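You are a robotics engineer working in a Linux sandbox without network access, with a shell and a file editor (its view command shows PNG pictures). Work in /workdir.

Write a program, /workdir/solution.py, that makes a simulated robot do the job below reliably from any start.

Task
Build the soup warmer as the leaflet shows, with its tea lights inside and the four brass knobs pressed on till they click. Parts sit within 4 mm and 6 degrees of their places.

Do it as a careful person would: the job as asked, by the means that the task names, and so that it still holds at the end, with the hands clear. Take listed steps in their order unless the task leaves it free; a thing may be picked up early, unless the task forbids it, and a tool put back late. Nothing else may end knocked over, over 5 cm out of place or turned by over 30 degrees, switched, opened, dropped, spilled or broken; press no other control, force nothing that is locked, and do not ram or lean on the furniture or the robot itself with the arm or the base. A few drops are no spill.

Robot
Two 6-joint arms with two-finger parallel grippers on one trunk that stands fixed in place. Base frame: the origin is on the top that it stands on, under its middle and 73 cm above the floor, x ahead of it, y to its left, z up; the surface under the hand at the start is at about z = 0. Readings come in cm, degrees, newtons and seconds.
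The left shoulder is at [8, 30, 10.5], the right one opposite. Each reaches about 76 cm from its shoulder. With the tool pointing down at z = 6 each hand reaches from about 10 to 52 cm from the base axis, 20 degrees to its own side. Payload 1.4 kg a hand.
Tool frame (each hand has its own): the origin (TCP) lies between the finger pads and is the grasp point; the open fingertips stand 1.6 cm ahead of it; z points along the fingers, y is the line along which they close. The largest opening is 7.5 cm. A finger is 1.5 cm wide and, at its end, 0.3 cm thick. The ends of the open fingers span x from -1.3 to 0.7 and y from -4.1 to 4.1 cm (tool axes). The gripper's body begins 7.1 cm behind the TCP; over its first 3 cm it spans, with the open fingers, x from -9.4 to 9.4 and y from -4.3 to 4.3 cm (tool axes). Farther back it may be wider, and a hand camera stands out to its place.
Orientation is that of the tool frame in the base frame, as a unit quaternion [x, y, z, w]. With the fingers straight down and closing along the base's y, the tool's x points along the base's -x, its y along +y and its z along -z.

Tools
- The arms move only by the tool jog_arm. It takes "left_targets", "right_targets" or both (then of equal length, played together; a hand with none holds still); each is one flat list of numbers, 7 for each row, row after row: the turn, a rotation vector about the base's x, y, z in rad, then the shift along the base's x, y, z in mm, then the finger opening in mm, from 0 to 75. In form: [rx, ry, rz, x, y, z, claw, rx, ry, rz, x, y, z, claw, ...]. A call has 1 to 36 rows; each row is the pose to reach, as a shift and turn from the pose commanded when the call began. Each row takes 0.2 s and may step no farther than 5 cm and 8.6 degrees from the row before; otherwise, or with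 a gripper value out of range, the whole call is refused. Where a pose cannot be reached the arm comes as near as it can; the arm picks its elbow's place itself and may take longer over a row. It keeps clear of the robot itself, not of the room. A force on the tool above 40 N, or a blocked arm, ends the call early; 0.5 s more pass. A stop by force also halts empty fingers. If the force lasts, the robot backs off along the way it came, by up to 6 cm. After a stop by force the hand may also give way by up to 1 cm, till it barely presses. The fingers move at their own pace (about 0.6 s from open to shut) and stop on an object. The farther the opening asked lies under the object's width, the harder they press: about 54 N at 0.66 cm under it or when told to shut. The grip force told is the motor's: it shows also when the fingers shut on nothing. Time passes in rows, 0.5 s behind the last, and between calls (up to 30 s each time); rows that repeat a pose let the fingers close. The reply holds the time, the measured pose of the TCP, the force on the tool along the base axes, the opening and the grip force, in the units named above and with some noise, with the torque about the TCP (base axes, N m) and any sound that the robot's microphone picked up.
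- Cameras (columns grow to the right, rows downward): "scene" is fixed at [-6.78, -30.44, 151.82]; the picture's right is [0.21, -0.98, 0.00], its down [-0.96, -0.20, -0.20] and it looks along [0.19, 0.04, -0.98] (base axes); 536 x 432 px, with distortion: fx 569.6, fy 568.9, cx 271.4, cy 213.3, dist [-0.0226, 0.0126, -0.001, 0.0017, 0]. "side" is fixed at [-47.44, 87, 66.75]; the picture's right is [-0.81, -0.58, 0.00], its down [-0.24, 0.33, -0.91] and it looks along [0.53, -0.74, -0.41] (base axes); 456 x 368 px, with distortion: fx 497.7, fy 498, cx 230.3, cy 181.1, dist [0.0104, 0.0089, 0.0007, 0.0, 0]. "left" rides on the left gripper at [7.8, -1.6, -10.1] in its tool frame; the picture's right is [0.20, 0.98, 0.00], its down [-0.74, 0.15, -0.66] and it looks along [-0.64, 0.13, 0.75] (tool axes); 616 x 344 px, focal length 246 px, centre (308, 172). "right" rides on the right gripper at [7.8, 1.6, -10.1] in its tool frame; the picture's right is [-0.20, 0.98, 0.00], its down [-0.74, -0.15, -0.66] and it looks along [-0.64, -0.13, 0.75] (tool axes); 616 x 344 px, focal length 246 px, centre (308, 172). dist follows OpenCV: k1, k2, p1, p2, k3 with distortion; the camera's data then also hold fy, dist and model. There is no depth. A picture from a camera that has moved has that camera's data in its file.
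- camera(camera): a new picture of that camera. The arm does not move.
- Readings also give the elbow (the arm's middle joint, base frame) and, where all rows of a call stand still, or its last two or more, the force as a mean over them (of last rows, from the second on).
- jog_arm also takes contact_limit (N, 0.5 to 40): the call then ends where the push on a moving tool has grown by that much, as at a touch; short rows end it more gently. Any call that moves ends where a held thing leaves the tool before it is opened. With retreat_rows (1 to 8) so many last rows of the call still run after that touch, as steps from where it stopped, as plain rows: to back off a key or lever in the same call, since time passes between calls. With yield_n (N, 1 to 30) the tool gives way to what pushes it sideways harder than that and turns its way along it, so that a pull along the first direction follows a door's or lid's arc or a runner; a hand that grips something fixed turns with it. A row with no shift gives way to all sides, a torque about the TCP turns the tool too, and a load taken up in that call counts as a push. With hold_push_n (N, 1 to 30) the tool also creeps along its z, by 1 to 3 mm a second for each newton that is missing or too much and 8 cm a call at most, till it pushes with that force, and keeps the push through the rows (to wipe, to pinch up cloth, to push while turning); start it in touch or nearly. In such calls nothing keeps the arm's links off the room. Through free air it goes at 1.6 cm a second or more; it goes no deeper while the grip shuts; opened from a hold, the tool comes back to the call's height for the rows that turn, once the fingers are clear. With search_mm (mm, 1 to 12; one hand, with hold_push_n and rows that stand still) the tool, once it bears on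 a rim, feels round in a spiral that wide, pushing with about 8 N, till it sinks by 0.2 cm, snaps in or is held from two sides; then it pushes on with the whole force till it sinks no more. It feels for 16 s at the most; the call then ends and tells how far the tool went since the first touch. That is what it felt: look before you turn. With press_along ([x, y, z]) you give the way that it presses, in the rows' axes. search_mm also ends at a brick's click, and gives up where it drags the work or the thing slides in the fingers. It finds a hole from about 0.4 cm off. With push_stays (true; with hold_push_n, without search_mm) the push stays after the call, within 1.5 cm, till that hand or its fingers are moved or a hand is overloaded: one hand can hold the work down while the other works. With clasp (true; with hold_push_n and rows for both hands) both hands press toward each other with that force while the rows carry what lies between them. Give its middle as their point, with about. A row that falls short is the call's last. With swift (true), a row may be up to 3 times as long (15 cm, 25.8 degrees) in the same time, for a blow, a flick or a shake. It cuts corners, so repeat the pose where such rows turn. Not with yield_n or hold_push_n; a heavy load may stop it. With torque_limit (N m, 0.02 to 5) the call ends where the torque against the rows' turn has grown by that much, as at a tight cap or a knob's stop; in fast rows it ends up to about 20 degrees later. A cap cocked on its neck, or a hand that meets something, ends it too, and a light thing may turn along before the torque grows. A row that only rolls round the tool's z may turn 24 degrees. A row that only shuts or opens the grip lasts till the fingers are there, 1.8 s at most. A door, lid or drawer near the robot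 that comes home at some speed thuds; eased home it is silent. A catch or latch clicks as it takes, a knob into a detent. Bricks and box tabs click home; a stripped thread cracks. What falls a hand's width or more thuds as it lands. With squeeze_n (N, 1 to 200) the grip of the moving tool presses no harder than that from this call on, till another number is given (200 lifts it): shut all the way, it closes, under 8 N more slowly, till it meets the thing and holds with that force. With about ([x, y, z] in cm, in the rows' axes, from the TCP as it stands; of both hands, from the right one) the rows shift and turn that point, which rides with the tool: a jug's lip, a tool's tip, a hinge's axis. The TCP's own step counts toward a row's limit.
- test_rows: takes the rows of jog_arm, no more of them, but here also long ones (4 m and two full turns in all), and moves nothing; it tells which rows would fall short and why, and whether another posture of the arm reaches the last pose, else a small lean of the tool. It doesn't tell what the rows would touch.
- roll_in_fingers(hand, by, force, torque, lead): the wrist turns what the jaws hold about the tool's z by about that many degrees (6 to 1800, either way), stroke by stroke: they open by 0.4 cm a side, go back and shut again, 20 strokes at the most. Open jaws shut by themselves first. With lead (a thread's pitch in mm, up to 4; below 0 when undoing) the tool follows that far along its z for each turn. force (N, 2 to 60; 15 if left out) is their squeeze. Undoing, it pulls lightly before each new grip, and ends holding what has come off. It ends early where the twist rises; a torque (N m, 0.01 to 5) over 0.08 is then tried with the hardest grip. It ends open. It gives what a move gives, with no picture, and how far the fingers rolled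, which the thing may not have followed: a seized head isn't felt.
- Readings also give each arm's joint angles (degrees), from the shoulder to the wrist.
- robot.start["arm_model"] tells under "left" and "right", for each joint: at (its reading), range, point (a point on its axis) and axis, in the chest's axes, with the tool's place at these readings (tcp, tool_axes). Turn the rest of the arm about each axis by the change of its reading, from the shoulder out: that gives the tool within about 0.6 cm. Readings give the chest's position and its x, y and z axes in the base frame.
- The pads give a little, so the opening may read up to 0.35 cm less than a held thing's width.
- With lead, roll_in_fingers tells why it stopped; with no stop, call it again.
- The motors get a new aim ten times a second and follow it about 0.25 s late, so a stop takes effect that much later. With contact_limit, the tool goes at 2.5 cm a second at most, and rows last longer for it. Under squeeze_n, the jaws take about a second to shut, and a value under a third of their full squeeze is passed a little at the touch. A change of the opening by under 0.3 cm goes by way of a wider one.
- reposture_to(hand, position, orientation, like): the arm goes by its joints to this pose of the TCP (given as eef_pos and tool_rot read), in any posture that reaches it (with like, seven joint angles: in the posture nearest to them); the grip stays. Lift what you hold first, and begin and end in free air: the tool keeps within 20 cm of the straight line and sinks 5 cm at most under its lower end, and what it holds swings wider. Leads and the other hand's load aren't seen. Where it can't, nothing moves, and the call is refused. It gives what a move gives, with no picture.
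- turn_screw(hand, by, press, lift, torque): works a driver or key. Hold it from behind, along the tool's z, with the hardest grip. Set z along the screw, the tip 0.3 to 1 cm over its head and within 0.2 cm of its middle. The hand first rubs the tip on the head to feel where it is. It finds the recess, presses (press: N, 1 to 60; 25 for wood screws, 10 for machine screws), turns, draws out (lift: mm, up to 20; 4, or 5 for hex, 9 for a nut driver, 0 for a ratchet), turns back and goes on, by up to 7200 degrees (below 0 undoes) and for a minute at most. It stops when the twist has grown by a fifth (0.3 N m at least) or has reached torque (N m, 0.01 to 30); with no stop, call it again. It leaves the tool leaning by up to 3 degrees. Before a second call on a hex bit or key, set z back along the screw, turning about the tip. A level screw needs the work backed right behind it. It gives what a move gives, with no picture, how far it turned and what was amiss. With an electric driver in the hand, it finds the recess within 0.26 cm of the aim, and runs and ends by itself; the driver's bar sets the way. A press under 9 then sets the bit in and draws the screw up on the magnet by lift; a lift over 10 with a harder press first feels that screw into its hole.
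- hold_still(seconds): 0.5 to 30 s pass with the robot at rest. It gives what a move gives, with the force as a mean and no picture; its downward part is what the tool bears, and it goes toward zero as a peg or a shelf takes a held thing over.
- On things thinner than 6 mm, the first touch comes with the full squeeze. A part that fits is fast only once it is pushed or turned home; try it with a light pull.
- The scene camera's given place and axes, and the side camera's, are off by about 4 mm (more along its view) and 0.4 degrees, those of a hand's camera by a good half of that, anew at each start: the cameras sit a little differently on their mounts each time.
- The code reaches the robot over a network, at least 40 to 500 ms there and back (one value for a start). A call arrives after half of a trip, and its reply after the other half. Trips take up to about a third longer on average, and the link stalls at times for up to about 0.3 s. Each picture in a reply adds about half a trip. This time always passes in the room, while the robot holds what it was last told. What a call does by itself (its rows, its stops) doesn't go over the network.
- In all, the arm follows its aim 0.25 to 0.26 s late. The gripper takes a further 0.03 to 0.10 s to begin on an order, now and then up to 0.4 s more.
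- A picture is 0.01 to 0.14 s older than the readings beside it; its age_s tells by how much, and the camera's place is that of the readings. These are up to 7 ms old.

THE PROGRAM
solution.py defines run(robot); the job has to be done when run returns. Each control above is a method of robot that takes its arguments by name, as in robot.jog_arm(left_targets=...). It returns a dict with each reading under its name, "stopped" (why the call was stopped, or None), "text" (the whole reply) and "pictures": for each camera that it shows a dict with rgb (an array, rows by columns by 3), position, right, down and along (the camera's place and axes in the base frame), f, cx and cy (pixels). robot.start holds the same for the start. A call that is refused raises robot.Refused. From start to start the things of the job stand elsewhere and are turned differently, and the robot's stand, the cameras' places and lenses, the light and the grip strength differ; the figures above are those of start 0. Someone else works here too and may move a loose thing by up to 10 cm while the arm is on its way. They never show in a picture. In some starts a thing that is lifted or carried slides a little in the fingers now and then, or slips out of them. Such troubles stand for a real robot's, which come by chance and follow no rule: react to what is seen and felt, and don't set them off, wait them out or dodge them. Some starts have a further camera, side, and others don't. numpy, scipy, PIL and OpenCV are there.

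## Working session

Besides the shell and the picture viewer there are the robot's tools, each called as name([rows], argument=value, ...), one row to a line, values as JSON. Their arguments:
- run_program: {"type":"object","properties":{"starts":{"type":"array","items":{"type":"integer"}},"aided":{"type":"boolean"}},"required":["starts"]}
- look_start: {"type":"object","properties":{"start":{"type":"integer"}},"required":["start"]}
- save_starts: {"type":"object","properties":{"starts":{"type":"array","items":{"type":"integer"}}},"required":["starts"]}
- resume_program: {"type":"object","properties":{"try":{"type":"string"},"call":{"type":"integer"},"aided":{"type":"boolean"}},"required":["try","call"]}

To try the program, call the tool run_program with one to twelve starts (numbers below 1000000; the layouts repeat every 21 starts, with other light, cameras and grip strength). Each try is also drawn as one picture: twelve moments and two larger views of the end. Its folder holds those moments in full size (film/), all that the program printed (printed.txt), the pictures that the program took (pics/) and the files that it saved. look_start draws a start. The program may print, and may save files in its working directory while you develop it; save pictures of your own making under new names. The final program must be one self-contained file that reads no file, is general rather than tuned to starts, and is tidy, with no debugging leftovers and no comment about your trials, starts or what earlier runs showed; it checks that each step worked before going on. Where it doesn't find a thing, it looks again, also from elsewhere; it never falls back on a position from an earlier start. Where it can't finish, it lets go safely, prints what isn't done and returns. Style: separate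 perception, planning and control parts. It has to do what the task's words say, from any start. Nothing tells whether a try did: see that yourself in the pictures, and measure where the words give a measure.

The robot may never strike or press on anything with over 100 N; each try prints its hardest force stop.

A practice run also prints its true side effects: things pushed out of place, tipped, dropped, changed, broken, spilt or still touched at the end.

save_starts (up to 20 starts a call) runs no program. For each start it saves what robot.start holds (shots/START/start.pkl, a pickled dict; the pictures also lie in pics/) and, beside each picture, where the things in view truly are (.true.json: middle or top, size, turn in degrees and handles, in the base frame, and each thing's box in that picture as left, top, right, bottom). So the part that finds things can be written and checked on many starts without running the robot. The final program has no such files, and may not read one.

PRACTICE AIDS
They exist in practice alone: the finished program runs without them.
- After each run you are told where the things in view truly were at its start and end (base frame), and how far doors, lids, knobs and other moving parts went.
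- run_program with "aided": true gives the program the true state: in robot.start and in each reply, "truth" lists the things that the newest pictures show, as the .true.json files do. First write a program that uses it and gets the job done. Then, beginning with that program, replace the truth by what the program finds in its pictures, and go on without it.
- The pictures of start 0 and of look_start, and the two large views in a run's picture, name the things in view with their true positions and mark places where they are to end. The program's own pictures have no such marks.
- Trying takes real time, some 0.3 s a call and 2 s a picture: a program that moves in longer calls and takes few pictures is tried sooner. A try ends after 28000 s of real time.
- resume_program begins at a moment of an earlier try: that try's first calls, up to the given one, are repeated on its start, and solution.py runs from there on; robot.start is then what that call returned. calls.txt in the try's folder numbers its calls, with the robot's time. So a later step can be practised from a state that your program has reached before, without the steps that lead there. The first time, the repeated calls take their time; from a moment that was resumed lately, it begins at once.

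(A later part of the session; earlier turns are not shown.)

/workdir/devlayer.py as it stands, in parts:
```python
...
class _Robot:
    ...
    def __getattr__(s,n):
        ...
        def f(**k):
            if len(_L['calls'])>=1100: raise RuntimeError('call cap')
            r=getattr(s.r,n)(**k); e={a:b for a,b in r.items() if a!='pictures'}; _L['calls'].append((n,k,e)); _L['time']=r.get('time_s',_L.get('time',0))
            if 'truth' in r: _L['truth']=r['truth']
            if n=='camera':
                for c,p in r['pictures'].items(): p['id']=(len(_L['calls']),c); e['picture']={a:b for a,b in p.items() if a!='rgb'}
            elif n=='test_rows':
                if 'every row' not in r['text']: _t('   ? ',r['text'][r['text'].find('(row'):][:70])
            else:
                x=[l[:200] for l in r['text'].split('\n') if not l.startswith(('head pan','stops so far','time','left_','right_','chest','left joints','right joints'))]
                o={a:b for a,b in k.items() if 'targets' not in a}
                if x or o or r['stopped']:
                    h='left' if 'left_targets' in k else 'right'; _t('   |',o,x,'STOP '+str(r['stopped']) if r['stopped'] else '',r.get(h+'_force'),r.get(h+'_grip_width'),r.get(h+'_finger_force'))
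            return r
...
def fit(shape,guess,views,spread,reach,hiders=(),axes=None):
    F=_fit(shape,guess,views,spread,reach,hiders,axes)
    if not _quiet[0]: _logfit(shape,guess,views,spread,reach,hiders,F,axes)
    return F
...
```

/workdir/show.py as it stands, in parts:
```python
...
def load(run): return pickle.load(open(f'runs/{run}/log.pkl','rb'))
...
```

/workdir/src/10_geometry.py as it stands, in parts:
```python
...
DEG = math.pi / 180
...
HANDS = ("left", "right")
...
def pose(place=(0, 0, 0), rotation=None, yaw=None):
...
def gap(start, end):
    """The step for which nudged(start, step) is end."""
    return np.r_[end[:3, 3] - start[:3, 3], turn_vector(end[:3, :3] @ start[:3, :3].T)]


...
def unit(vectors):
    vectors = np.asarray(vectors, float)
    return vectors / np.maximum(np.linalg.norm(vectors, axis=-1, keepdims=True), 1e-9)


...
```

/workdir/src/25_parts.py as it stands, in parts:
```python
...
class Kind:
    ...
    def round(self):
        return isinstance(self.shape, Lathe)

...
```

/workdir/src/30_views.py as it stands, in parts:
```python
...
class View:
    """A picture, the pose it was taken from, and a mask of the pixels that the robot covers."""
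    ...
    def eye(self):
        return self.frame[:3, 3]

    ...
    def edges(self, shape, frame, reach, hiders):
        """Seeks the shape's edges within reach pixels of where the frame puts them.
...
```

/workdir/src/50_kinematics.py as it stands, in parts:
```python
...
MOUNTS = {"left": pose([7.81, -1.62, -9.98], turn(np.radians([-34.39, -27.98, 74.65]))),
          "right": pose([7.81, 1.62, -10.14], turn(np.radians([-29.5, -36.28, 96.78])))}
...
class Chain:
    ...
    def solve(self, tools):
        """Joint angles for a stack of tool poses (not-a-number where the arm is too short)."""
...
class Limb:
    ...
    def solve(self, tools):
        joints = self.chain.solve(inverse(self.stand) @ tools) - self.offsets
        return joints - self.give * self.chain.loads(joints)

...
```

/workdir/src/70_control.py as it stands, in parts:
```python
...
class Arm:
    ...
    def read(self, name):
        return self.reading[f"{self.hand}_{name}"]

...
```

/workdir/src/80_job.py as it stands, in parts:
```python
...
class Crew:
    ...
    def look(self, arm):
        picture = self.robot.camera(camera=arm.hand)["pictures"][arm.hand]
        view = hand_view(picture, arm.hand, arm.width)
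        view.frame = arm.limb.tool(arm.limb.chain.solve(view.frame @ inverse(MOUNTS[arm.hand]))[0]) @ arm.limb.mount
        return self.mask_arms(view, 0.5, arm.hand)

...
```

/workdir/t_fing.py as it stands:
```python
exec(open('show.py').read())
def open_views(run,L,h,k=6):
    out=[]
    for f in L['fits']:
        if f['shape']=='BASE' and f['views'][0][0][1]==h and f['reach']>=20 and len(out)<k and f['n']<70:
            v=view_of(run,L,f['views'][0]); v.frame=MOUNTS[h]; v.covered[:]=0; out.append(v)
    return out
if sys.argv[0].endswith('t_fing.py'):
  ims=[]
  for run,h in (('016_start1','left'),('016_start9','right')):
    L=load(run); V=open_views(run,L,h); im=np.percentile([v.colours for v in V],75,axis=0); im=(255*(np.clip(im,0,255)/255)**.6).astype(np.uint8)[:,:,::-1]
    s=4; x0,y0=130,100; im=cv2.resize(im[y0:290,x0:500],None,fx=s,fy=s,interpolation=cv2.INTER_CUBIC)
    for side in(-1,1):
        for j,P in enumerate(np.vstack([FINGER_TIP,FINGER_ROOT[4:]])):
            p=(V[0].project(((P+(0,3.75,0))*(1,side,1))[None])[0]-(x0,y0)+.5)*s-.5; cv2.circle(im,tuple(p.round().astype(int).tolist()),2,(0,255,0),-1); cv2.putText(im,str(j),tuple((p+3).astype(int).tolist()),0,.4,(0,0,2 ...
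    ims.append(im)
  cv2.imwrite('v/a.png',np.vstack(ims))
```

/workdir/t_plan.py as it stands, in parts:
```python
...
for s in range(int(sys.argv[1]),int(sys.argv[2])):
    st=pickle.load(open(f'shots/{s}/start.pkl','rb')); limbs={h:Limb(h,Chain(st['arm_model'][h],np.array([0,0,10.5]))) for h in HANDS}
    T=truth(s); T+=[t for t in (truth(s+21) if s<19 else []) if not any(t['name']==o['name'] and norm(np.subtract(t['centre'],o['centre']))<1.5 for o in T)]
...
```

View /workdir/v/a.png

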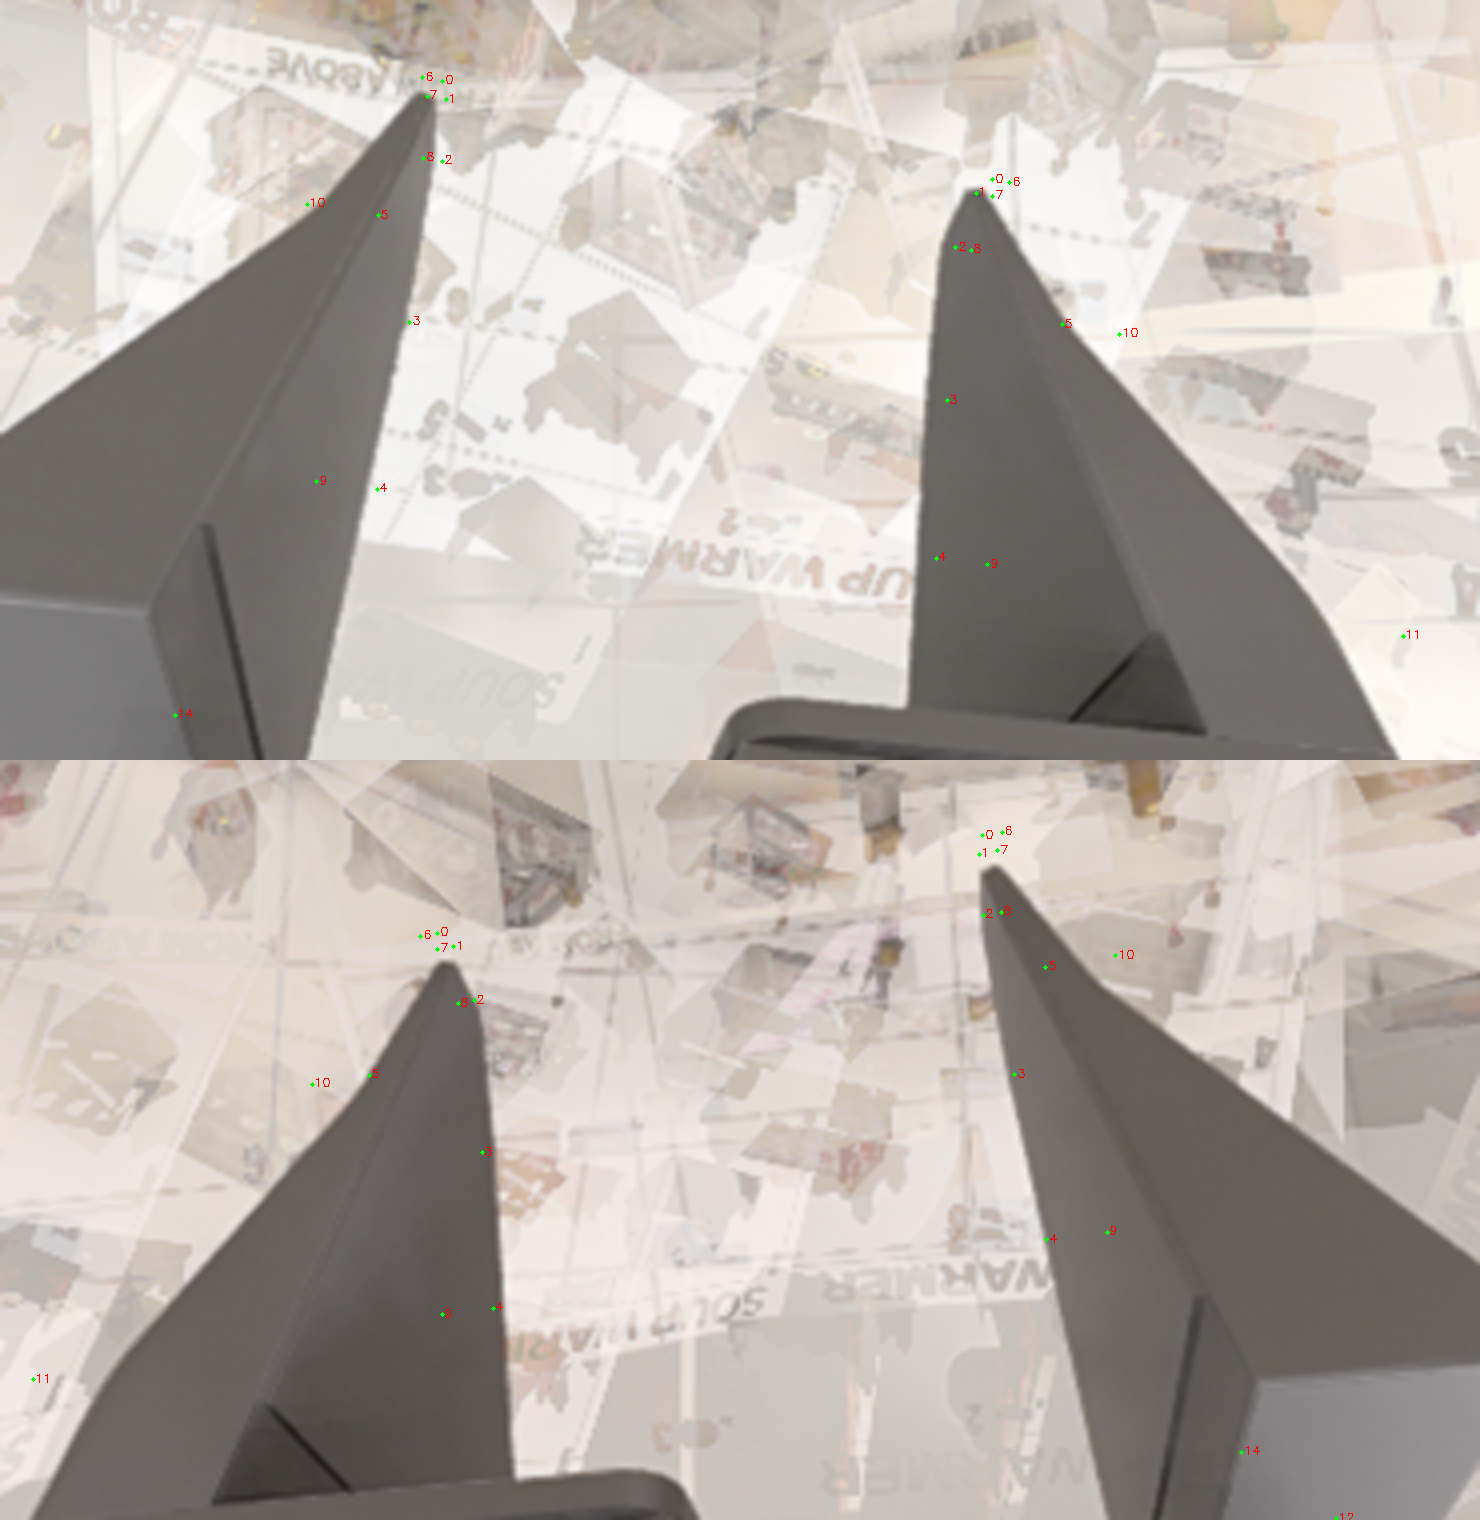

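```bash
cd /workdir; export OMP_NUM_THREADS=1; cat > t_fing2.py <<'EOF'
exec(open('t_fing.py').read())
from scipy.optimize import least_squares
S=[]
for s in range(40):
    d=pickle.load(open(f'shots/{s}/start.pkl','rb'))
    for h in HANDS: v=View(d['pictures'][h]); v.frame=MOUNTS[h]; S.append((h,v,d[h+'_grip_width']))
def verts(p): return np.array([(p[0],0,p[1]),(p[2],0,p[3]),(p[4],0,p[5]),(p[6],p[7],p[8]),(p[9],p[10],p[11]),(p[12],p[13],p[14])])
p0=np.array([-4.5,-3.8,-.55,1.35,.5,1.55,.7,.22,1.4,.8,.6,-1.6,.9,1.9,-4.2])
N=[24,5,2,10,16]
def pts(p,w):
    V=verts(p)+(0,w/2,0); P=np.vstack([a+(b-a)*((np.arange(n)+.5)/n)[:,None] for a,b,n in zip(V,V[1:],N)]); T=np.vstack([np.tile(unit(b-a),(n,1)) for a,b,n in zip(V,V[1:],N)])
    O=np.vstack([np.tile(o,(n,1)) for o,n in zip([(0,-1,0),(0,-1,0),(1,0,1),(0,1,0),(0,1,0)],N)])
    return [np.vstack([A,A*(1,-1,1)]) for A in (P,T,O)]
class F:
    def __init__(s,p,w): s.o=pts(p,w)
    def outline(s,e,a): return (*s.o,np.full(len(s.o[0]),'dark'))
p=p0.copy()
for it in range(6):
    A=[];b=[];sh=[];sup=[]
    for h,v,w in S:
        f=fit(F(p,w),pose(),[v],(.25,.25,.25,.25,.25,.25),12); sup.append(f.support); 
        sl,off,fo=v.edges(F(p,w),f.frame,3,()); g=gap(pose(),f.frame); sh.append(g)
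        if len(off)!=2*sum(N) or f.support<.4: continue
        J=np.transpose([(sl[:,:3]*(pts(p+e*.01,w)[0]-pts(p,w)[0])).sum(1)*100 for e in np.eye(len(p))]); W=fo/(1+(off/.7)**2)/.5**2
        Pr=np.diag(1/np.r_[[.25]*3,[.25*DEG]*3]**2); H=sl.T*W@sl+Pr; K=J.T*W@sl@np.linalg.inv(H)
        A.append(J.T*W@J-K@(sl.T*W@J)); b.append(J.T*W@off-K@(sl.T*W@off-Pr@g))
    R=np.diag(1/np.array([1,.02,1,1,1,1,1,1,1,1,1,1,1,1,.02])**2)
    p=p+np.linalg.solve(sum(A)+R,sum(b)-R@(p-p0)); sh=np.array(sh)
    print(it,len(A),np.round(np.percentile(sup,[5,50]),2),verts(p).round(2).tolist())
for i in(0,1): print(sh[i::2,:3].mean(0),sh[i::2,:3].std(0),sh[i::2,3:].mean(0)/DEG,sh[i::2,3:].std(0)/DEG)
EOF
python3 t_fing2.py
```

```text
0 77 [0.43 0.59] [[-4.39, 0.0, -3.79], [-0.63, 0.0, 1.46], [0.53, 0.0, 1.55], [0.67, 0.23, 1.5], [0.87, 0.61, -1.6], [0.79, 1.91, -4.2]]
1 80 [0.51 0.77] [[-4.36, 0.0, -3.78], [-0.68, 0.0, 1.46], [0.51, 0.0, 1.55], [0.67, 0.22, 1.48], [0.86, 0.62, -1.55], [0.97, 1.61, -4.2]]
2 80 [0.6  0.84] [[-4.32, 0.0, -3.78], [-0.7, 0.0, 1.43], [0.51, 0.0, 1.54], [0.68, 0.22, 1.46], [0.86, 0.61, -1.55], [1.0, 1.56, -4.2]]
3 80 [0.61 0.85] [[-4.3, 0.0, -3.77], [-0.71, 0.0, 1.42], [0.5, 0.0, 1.54], [0.68, 0.21, 1.45], [0.87, 0.6, -1.55], [1.01, 1.55, -4.2]]
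4 80 [0.61 0.85] [[-4.3, 0.0, -3.77], [-0.72, 0.0, 1.41], [0.5, 0.0, 1.54], [0.68, 0.21, 1.44], [0.87, 0.6, -1.56], [1.01, 1.55, -4.2]]
5 80 [0.61 0.85] [[-4.3, 0.0, -3.77], [-0.73, 0.0, 1.4], [0.5, 0.0, 1.54], [0.68, 0.21, 1.45], [0.87, 0.6, -1.56], [1.01, 1.55, -4.2]]
[ 0.   -0.06  0.13] [0.18 0.13 0.2 ] [-0.27 -0.02  0.12] [0.1  0.05 0.05]
[ 0.   -0.02 -0.02] [0.19 0.12 0.22] [ 0.37  0.01 -0.17] [0.1  0.05 0.05]
```

```bash
cd /workdir; wc src/*.py; cat src/10_geometry.py src/20_shapes.py src/25_parts.py
```

```text
  131   525  3989 src/10_geometry.py
  135   975  7948 src/20_shapes.py
  163  1200  8496 src/25_parts.py
  145  1014  7969 src/30_views.py
  230  1637 12452 src/40_survey.py
  195  1413 10886 src/50_kinematics.py
  278  1800 15481 src/60_planning.py
  130   582  5577 src/70_control.py
  459  2102 21066 src/80_job.py
 1866 11248 93864 total
"""Builds the soup warmer: cups, tea lights, tiles, grate and knobs, in the leaflet's order."""

import itertools
import math
import re
from collections import namedtuple
from dataclasses import dataclass

import cv2
import numpy as np
from scipy.linalg import block_diag
from scipy.sparse.csgraph import dijkstra
from scipy.spatial.transform import Rotation

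# =====================================================================================
# GEOMETRY: poses are 4 x 4 matrices, lengths are cm, angles are radians
# =====================================================================================

DEG = math.pi / 180
UP = np.array([0.0, 0.0, 1.0])
HANDS = ("left", "right")
CORNERS = list(itertools.product((-1, 1), repeat=2))


def turn(vector):
    """Rotation matrix of a rotation vector."""
    return cv2.Rodrigues(np.asarray(vector, float))[0]


def turn_vector(rotation):
    """Rotation vector of a rotation matrix."""
    r = rotation
    axis = np.array([r[2, 1] - r[1, 2], r[0, 2] - r[2, 0], r[1, 0] - r[0, 1]]) / 2
    sine, cosine = math.sqrt(axis @ axis), (r[0, 0] + r[1, 1] + r[2, 2] - 1) / 2
    if cosine < -0.99:
        return Rotation.from_matrix(r).as_rotvec()
    return axis * (math.atan2(sine, cosine) / sine) if sine > 1e-9 else axis


def pose(place=(0, 0, 0), rotation=None, yaw=None):
    out = np.eye(4)
    out[:3, 3] = place
    if rotation is not None:
        out[:3, :3] = rotation
    if yaw is not None:
        out[:3, :3] = turn([0, 0, yaw]) @ out[:3, :3]
    return out


def inverse(frame):
    return pose(-frame[:3, :3].T @ frame[:3, 3], frame[:3, :3].T)


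def carry(frame, points):
    """Points given in a frame, expressed in that frame's parent."""
    return np.asarray(points) @ frame[:3, :3].T + frame[:3, 3]


def nudged(frame, step):
    """The frame shifted by step[:3] and turned by step[3:] about its origin, in its parent's axes."""
    return pose(frame[:3, 3] + step[:3], turn(step[3:]) @ frame[:3, :3])


def shifted(frame, shift):
    return pose(frame[:3, 3] + shift, frame[:3, :3])


def gap(start, end):
    """The step for which nudged(start, step) is end."""
    return np.r_[end[:3, 3] - start[:3, 3], turn_vector(end[:3, :3] @ start[:3, :3].T)]


def norm(vector):
    return float(np.linalg.norm(vector))


def apart(one, other):
    """Distance between two frames as seen from above."""
    return norm(one[:2, 3] - other[:2, 3])


def unit(vectors):
    vectors = np.asarray(vectors, float)
    return vectors / np.maximum(np.linalg.norm(vectors, axis=-1, keepdims=True), 1e-9)


def wrap(angle, period=2 * math.pi):
    return (angle + period / 2) % period - period / 2


def yaw_of(frame):
    return math.atan2(frame[1, 0], frame[0, 0])


def angle_between(a, b):
    return math.acos(max(-1.0, min(1.0, float(np.dot(a, b)))))


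def tilt_of(frame):
    """Angle between a frame's z and the vertical."""
    return angle_between(frame[:3, 2], UP)


def pointed(frame, axis):
    """The frame turned about its origin, by the shortest way, until its z lies along axis."""
    pivot = np.cross(frame[:3, 2], axis)
    pivot = unit(pivot) if norm(pivot) > 1e-6 else frame[:3, 0]
    return nudged(frame, np.r_[0, 0, 0, pivot * angle_between(frame[:3, 2], axis)])


def axis_turns(axis, angles):
    """A stack of rotations about the x (0), y (1) or z (2) axis."""
    a, b = (axis + 1) % 3, (axis + 2) % 3
    out = np.zeros((len(angles), 3, 3))
    out[:, axis, axis] = 1
    out[:, a, a] = out[:, b, b] = np.cos(angles)
    out[:, b, a], out[:, a, b] = np.sin(angles), -np.sin(angles)
    return out


def tool_rotation(heading, pitch):
    """Fingers down, camera looking along heading, fingertips swung that way by pitch."""
    return turn([0, 0, heading]) @ turn([0, -pitch, 0]) @ np.diag([-1.0, 1.0, -1.0])


def circle(count):
    """Unit vectors evenly spread round the z axis."""
    angles = np.arange(count) * 2 * math.pi / count
    return np.c_[np.cos(angles), np.sin(angles), np.zeros(count)]


Mark = namedtuple("Mark", "points outward facing look")   # an outline drawn on a face


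def rim(radius, z, side, look, x=0, y=0):
    """A circle on a face that points up (side 1) or down."""
    radial = circle(max(16, round(radius * 42)))
    return Mark(radial * radius + (x, y, z), radial, side * UP, look)


class Shape:
    """A rigid thing made of boxes (low, high, look) and upright drums (x, y, radius, low, high, look).

    A look names the colour cue by which a solid or a mark stands out from what lies round it.
    """

    def __init__(self, boxes=(), drums=(), marks=(), spacing=0.3):
        boxes = [(np.minimum(a, b), np.maximum(a, b), look) for a, b, look in boxes]
        self.drums, self.marks, self.spacing = list(drums), list(marks), spacing
        self.lows, self.highs = (np.array([box[i] for box in boxes], float).reshape(-1, 3) for i in (0, 1))
        self.looks = np.array([solid[-1] for solid in boxes + self.drums])
        parts = [edge for box in boxes for edge in self._box_edges(*box)]
        for x, y, radius, low, high, look in self.drums:
            parts += [self._circle(x, y, radius, z, side, look) for z, side in ((low, -1), (high, 1))]
        self.creases = [np.concatenate(column) for column in zip(*parts)]
        self.low, self.high = self.creases[0].min(0), self.creases[0].max(0)
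        self.radius = np.linalg.norm(self.creases[0], axis=1).max()

    def _box_edges(self, low, high, look):
        for along, a, b in ((0, 1, 2), (1, 2, 0), (2, 0, 1)):
            count = max(2, round((high[along] - low[along]) / self.spacing))
            for side_a, side_b in CORNERS:
                points, tangents, face_a, face_b = np.zeros((4, count, 3))
                points[:, along], tangents[:, along] = np.linspace(low[along], high[along], 2 * count + 1)[1::2], 1
                points[:, a], face_a[:, a] = (high if side_a > 0 else low)[a], side_a
                points[:, b], face_b[:, b] = (high if side_b > 0 else low)[b], side_b
                yield points, tangents, face_a, face_b, np.full(count, look, "U8")

    def _circle(self, x, y, radius, z, side, look):
        radial = circle(max(16, round(2 * math.pi * radius / self.spacing)))
        return (radial * radius + (x, y, z), np.cross(UP, radial), radial, np.tile(side * UP, (len(radial), 1)),
                np.full(len(radial), look, "U8"))

    def distance(self, points):
        """Distance of points from the surface, below zero inside."""
        least = np.full(len(points), np.inf)
        outside = [np.maximum(low - points, points - high) for low, high in zip(self.lows, self.highs)]
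        for x, y, radius, low, high, _ in self.drums:
            outside.append(np.c_[np.hypot(points[:, 0] - x, points[:, 1] - y) - radius,
                                 np.maximum(low - points[:, 2], points[:, 2] - high)])
        for beyond in outside:
            worst, beyond = beyond.max(1), np.maximum(beyond, 0)
            least = np.minimum(least, np.where(worst < 0, worst, np.sqrt(np.einsum("ij,ij->i", beyond, beyond))))
        return least

    def spans(self, eye, rays):
        """For each ray and solid, where along the ray it enters and leaves (enters > leaves on a miss)."""
        rays = np.where(np.abs(rays) < 1e-9, 1e-9, rays)
        enters, leaves = -np.inf, np.inf
        for i in range(3):
            a, b = ((ends[:, i] - eye[i]) / rays[:, i:i + 1] for ends in (self.lows, self.highs))
            enters, leaves = np.maximum(enters, np.minimum(a, b)), np.minimum(leaves, np.maximum(a, b))
        enters, leaves, flat = [enters], [leaves], (rays[:, :2] ** 2).sum(1)
        for x, y, radius, low, high, _ in self.drums:
            offset = np.array([x, y]) - eye[:2]
            middle = rays[:, :2] @ offset / flat
            square = middle ** 2 - (offset @ offset - radius ** 2) / flat
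            half = np.where(square > 0, np.sqrt(np.abs(square)), -1e9)
            a, b = (low - eye[2]) / rays[:, 2], (high - eye[2]) / rays[:, 2]
            enters.append(np.maximum(middle - half, np.minimum(a, b))[:, None])
            leaves.append(np.minimum(middle + half, np.maximum(a, b))[:, None])
        return np.hstack(enters), np.hstack(leaves)

    def hides(self, eye, points, slack=0.08):
        """Which points cannot be seen from eye because of this shape."""
        rays = points - eye
        enters, leaves = self.spans(eye, rays)
        limit = 1 - slack / np.linalg.norm(rays, axis=1, keepdims=True)
        return ((enters < leaves) & (enters > 0) & (enters < limit)).any(1)

    def silhouette(self, eye, pixel_angle):
        points, tangents, face_a, face_b, looks = self.creases
        keep = (((eye - points) * face_a).sum(1) > 0) != (((eye - points) * face_b).sum(1) > 0)
        parts = [(points[keep], tangents[keep], (face_a + face_b)[keep], looks[keep])]
        for x, y, radius, low, high, look in self.drums:
            distance = math.hypot(eye[0] - x, eye[1] - y)
            for side in (-1, 1) if distance > 1.5 * radius else ():
                angle = math.atan2(eye[1] - y, eye[0] - x) + side * math.acos(radius / distance)
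                radial = np.array([math.cos(angle), math.sin(angle), 0])
                heights = np.linspace(low, high, max(7, round((high - low) / self.spacing)))[1:-1, None]
                parts.append((radial * radius + (x, y, 0) + heights * UP, np.tile(UP, (len(heights), 1)),
                              np.tile(radial, (len(heights), 1)), np.full(len(heights), look, "U8")))
        points, tangents, outward, looks = (np.concatenate(column) for column in zip(*parts))
        across = unit(np.cross(tangents, points - eye))
        across *= np.sign((across * outward).sum(1, keepdims=True))
        beside = points + across * 2 * pixel_angle * np.linalg.norm(points - eye, axis=1, keepdims=True)
        enters, leaves = self.spans(eye, beside - eye)
        alike = (looks[:, None] == self.looks[None]) | (enters < 0.98)
        keep = ~((enters < leaves) & (leaves > 0) & alike).any(1) & (looks != "")
        keep[keep] = ~self.hides(eye, points[keep])
        return points[keep], tangents[keep], across[keep], looks[keep]

    def outline(self, eye, pixel_angle):
        """Points on the edges seen from eye, with their tangents, outward directions and looks."""
        parts = [self.silhouette(eye, pixel_angle)]
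        for points, outward, facing, look in self.marks:
            if unit(eye - points.mean(0)) @ facing > 0.2:
                parts.append((points, np.cross(facing, outward), outward, np.full(len(points), look, "U8")))
        return [np.concatenate(column) for column in zip(*parts)]


class Lathe(Shape):
    """A convex thing turned about its z axis, given as rings (radius, z)."""

    def __init__(self, rings, look, marks, spacing=0.15):
        radii, heights = np.transpose(rings)
        super().__init__((), [(0, 0, radii.max(), heights.min(), heights.max(), look)], marks, spacing)
        self.skin = np.vstack([circle(72) * radius + z * UP for radius, z in rings])

    def silhouette(self, eye, pixel_angle):
        seen = carry(inverse(pointed(pose(eye), unit(-eye))), self.skin)
        flat = seen[:, :2] / seen[:, 2:]
        hull = cv2.convexHull((flat * 1000).astype(np.float32), returnPoints=False)[:, 0]
        hull = np.r_[hull, hull[0]]
        run = np.r_[0, np.cumsum(np.linalg.norm(np.diff(flat[hull], axis=0), axis=1))]
        count = round(run[-1] * norm(eye) / self.spacing) if self.looks[0] else 0
        marks = np.arange(count) * run[-1] / max(count, 1)
        points = np.transpose([np.interp(marks, run, column) for column in self.skin[hull].T])
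        tangents = unit(np.diff(self.skin[hull], axis=0))[np.searchsorted(run, marks, "right") - 1]
        return points, tangents, unit(points), np.full(count, self.looks[0], "U8")


def block(half, centre=(0, 0, 0), look=""):
    return np.subtract(centre, half), np.add(centre, half), look


# =====================================================================================
# THE KIT AND ITS SURROUNDINGS: a part's frame lies at its middle, the base's on the table
# =====================================================================================

PIN_X, PIN_Y = 10.0, 5.5
PLATE_TOP, POST_TOP, PIN_TOP, BOARD_TOP = 1.8, 7.8, 9.6, 0.9


def base_shape(grooved):
    boxes = [((-11.43, -6.93, 0.77 if grooved else 0), (11.43, 6.93, 1.66), "dark")]
    walls = [(-.4, .86, -.4, .86), (-.86, -.4, .35, .86), (-.86, -.4, -.86, -.35), (.35, .86, -.86, -.4),
             (-.86, -.35, -.86, -.4)] if grooved else [(-.86, .86, -.86, .86)]
    for (sx, sy), (x0, x1, y0, y1) in itertools.product(CORNERS, walls):
        boxes.append(((sx * (PIN_X + x0), sy * (PIN_Y + y0), 1.66), (sx * (PIN_X + x1), sy * (PIN_Y + y1), POST_TOP), "dark"))
    return Shape(boxes, [(sx * PIN_X, sy * PIN_Y, 0.39, POST_TOP, 9.51, "brass") for sx, sy in CORNERS])


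def grate_shape():
    boxes = [block((1.3, 1.3, 0.3), (sx * PIN_X, sy * PIN_Y, 0), "iron") for sx, sy in CORNERS]
    boxes += [block((8.7, 0.6, 0.3), (0, y, 0), "iron") for y in (-PIN_Y, PIN_Y)]
    boxes += [block((0.6, 4.2, 0.3), (x, 0, 0), "iron") for x in (-PIN_X, PIN_X)]
    boxes += [block((0.55, 4.9, 0.3), (x, 0, 0), "iron") for x in (-6, -2, 2, 6)]
    return Shape(boxes, marks=[rim(0.5, 0.3, 1, "any", sx * PIN_X, sy * PIN_Y) for sx, sy in CORNERS])


def tile_shape(half, flowers):
    """A white slab with two stripes and a row of six-petalled flowers on either face."""
    tips = circle(12)[[10, 11, 0, 1, 2]]
    petals, normals = (np.vstack([carry(pose(yaw=i * 60 * DEG), part) for i in range(6)])[:, [0, 2, 1]]
                       for part in (tips * (0.82, 0.39, 0) + (1, 0, 0), unit(tips * (0.39, 0.82, 0))))
    line, marks = np.outer(np.arange(0.5 - half, half, 0.5), (1, 0, 0)), []
    for face in np.array([(0, -1, 0), (0, 1, 0)]):
        marks += [Mark(petals + face / 4 + (x, 0, 0), normals, face, "red") for x in flowers]
        marks += [Mark(line + face / 4 + UP * (2.37 * level + 0.09 * edge), np.tile(edge * UP, (len(line), 1)), face, "dark")
                  for level, edge in CORNERS]
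    return Shape([block((half, 0.25, 2.8), look="white")], marks=marks, spacing=0.25)


BASE, BASE_HULL, GRATE = base_shape(True), base_shape(False), grate_shape()
CUP = Lathe([(2.4, -0.85), (2.4, 0.85)], "", [rim(2.4, 0.85, 1, "glaze"), rim(2.05, 0.85, 1, "dark")])
LIGHT = Lathe([(1.9, -0.75), (1.9, 0.75)], "", [rim(1.9, 0.75, 1, "iron")])
KNOB = Lathe([(1.04, -0.82), (1.08, 0.33), (0.88, 0.82)], "brass",
             [rim(0.45, -0.82, -1, "dark"), rim(1.04, -0.82, -1, "any"), rim(0.88, 0.82, 1, "any")], 0.12)
LONG_TILE, SHORT_TILE = tile_shape(9.5, (-6.87, -2.29, 2.29, 6.87)), tile_shape(5.0, (-2.22, 2.22))
RACK_PLACES = [(0, 5.4, 9.5), (0, 0, 9.5), (-6.8, -5.8, 5.0), (6.8, -5.8, 5.0)]
RACK = Shape([block((half, 0.25, 2.8), (x, y, 0), "white") for x, y, half in RACK_PLACES], spacing=0.6)
CLIPS = Shape([block((3.5, 0.9, 0.8), (x, y, -2.0)) for x, y, _ in RACK_PLACES], spacing=9)
BOARD = Shape([((-14, -14, 0), (14, 14, BOARD_TOP), "wood")], spacing=0.7)
LEAFLET = Shape([((0, -21, 0), (0.1, 21, 29.7), "white")], spacing=1.0)
LEAFLET_LEAN = turn([0, 30 * DEG, 0])
TRUNK = Shape(drums=[(0, 0, 4.9, 0, 4.5, ""), (0, 0, 3.9, 4.5, 10, "")], spacing=9)
POLE = Shape(drums=[(0, 0, 2.6, 0, 60, ""), (2.2, 0, 8.5, 52, 66, "")], spacing=9)
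POLE_FRAME = pose((0, 0, 8), turn([0, -15 * DEG, 0]))
TABLE_LOW, TABLE_HIGH = np.array([-42, -64]), np.array([38, 58])   # from the middle between the boards
KEEP_OUT = Shape([((-90, -99, 0), (90, TABLE_LOW[1], 99), ""), ((-90, TABLE_HIGH[1] + 9, 0), (90, 120, 18), "")], spacing=99)
ARM_FOOT = Shape([((-3.9, -10.6, 0), (4.1, 10.6, 1.0), "")], [(0, 0, 4.0, 0, 7, "")], spacing=9)


def grips(pinches, depth, pitches):
    """Tool poses in a part's frame that put a point of it between the pads, depth ahead of the TCP."""
    return np.array([pose(pinch, tool_rotation(0, pitch * DEG)) @ pose((-0.2, 0, -depth))
                     for pinch in pinches for pitch in pitches])


@dataclass(eq=False)
class Kind:
    """A sort of part: where it belongs on the base, and how it is held and put there."""

    name: str
    shape: Shape
    seats: list
    grips: np.ndarray
    width: float      # between the pads
    opening: float    # of the fingers as they come down round it
    squeeze: float    # newtons
    entry: float      # height over its seat at which it first meets what receives it
    drop: float = 0   # height over its seat at which it is let go

    @property
    def round(self):
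        return isinstance(self.shape, Lathe)

    @property
    def spins(self):
        """The turns about its upright axis that leave it looking the same."""
        count = 24 if self.round else 2
        return np.array([pose(yaw=2 * math.pi * i / count) for i in range(count)])


PITCHES = range(-25, 46, 5)
CUPS = Kind("cup", CUP, [pose((x, 0, PLATE_TOP + 0.85)) for x in (0, -6, 6)],
            grips([(0, 0, 0.55)], 1.0, PITCHES), 4.8, 6.8, 30, 0.45)
LIGHTS = Kind("tea light", LIGHT, [pose((x, 0, PLATE_TOP + 1.15)) for x in (0, -6, 6)],
              grips([(0, 0, 0.5)], 1.1, PITCHES), 3.8, 5.8, 25, 1.3, 0.8)
LONG_TILES = Kind("long tile", LONG_TILE, [pose((0, y, PLATE_TOP + 2.8)) for y in (-PIN_Y, PIN_Y)],
                  grips([(-3.8, 0, 1.5), (-5.2, 0, 1.5)], 0.5, PITCHES), 0.5, 2.2, 200, POST_TOP - PLATE_TOP)
SHORT_TILES = Kind("short tile", SHORT_TILE, [pose((x, 0, PLATE_TOP + 2.8), yaw=90 * DEG) for x in (-PIN_X, PIN_X)],
                   grips([(0, 0, 1.5), (-1.5, 0, 1.5)], 0.5, PITCHES), 0.5, 2.2, 200, POST_TOP - PLATE_TOP)
GRATES = Kind("grate", GRATE, [pose((0, 0, POST_TOP + 0.3))],
              pose(yaw=90 * DEG) @ grips([(0, 0, 0)], 0.7, PITCHES), 5.1, 6.8, 200, PIN_TOP - POST_TOP)
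KNOBS = Kind("knob", KNOB, [pose((sx * PIN_X, sy * PIN_Y, POST_TOP + 1.55)) for sx, sy in CORNERS],
             grips([(0, 0, 0.25), (0, 0, 0.55)], 0.95, range(-35, 56, 5)), 2.16, 3.8, 200, 1.1)
TURNING_GRIPS = grips([(0, 0, 0.2), (0, 0, -0.2)], 1.1, range(-180, 180, 5))
BUILD_ORDER = [CUPS, LIGHTS, LONG_TILES, SHORT_TILES, GRATES, KNOBS]


@dataclass(eq=False)
class Thing:
    """A part as last seen."""

    kind: Kind
    frame: np.ndarray
    examined: str = ""   # the hand whose camera has fitted its pose from close by
    lift: float = 0      # how much higher than its frame it seemed to that hand


class World:
    """What is known to be on the table. Solids are pairs (shape, frame)."""

    def __init__(self, feet):
        self.base, self.middle, self.boards, self.fixtures, self.loose, self.seated = None, None, [], [], [], {}
        self.body = [(TRUNK, pose()), (POLE, POLE_FRAME)] + [(ARM_FOOT, pose(foot)) for foot in feet]

    def seat(self, kind, index):
        """Where a part belongs; a tea light follows its cup."""
        seat = kind.seats[index].copy()
        if kind is LIGHTS:
            seat[:2, 3] = self.seated[CUPS, index][:2, 3]
        return self.base @ seat

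    def empty_seats(self, kind):
        return [index for index in range(len(kind.seats)) if (kind, index) not in self.seated]

    def of_kind(self, kind):
        return [thing for thing in self.loose if thing.kind is kind]

    def built(self):
        return [(kind.shape, self.base @ frame) for (kind, _), frame in self.seated.items()]

    def parts(self, without=None):
        return self.built() + [(thing.kind.shape, thing.frame) for thing in self.loose if thing is not without]

    def furnishings(self, without=None):
        return self.fixtures + self.parts(without) + [(BASE_HULL, self.base)]

    def hiders(self, without=None):
        return self.body + self.furnishings(without)

    def obstacles(self, without=None):
        return self.furnishings(without) + [(BOARD, frame) for frame in self.boards] + [(KEEP_OUT, pose(self.middle))]

    def on_table(self, points, border):
        local = (points - self.middle)[..., :2]
        return ((local > TABLE_LOW + border) & (local < TABLE_HIGH - border)).all(-1)

    def ground(self, points):
        """Height of the table, a board or the base's plate under points."""
        heights = np.zeros(np.shape(points)[:-1])
        for shape, frame, top in [(BOARD, frame, BOARD_TOP) for frame in self.boards] + [(BASE, self.base, PLATE_TOP)]:
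            heights[(abs(carry(inverse(frame), points)[..., :2]) < shape.high[:2]).all(-1)] = top
        return heights
```

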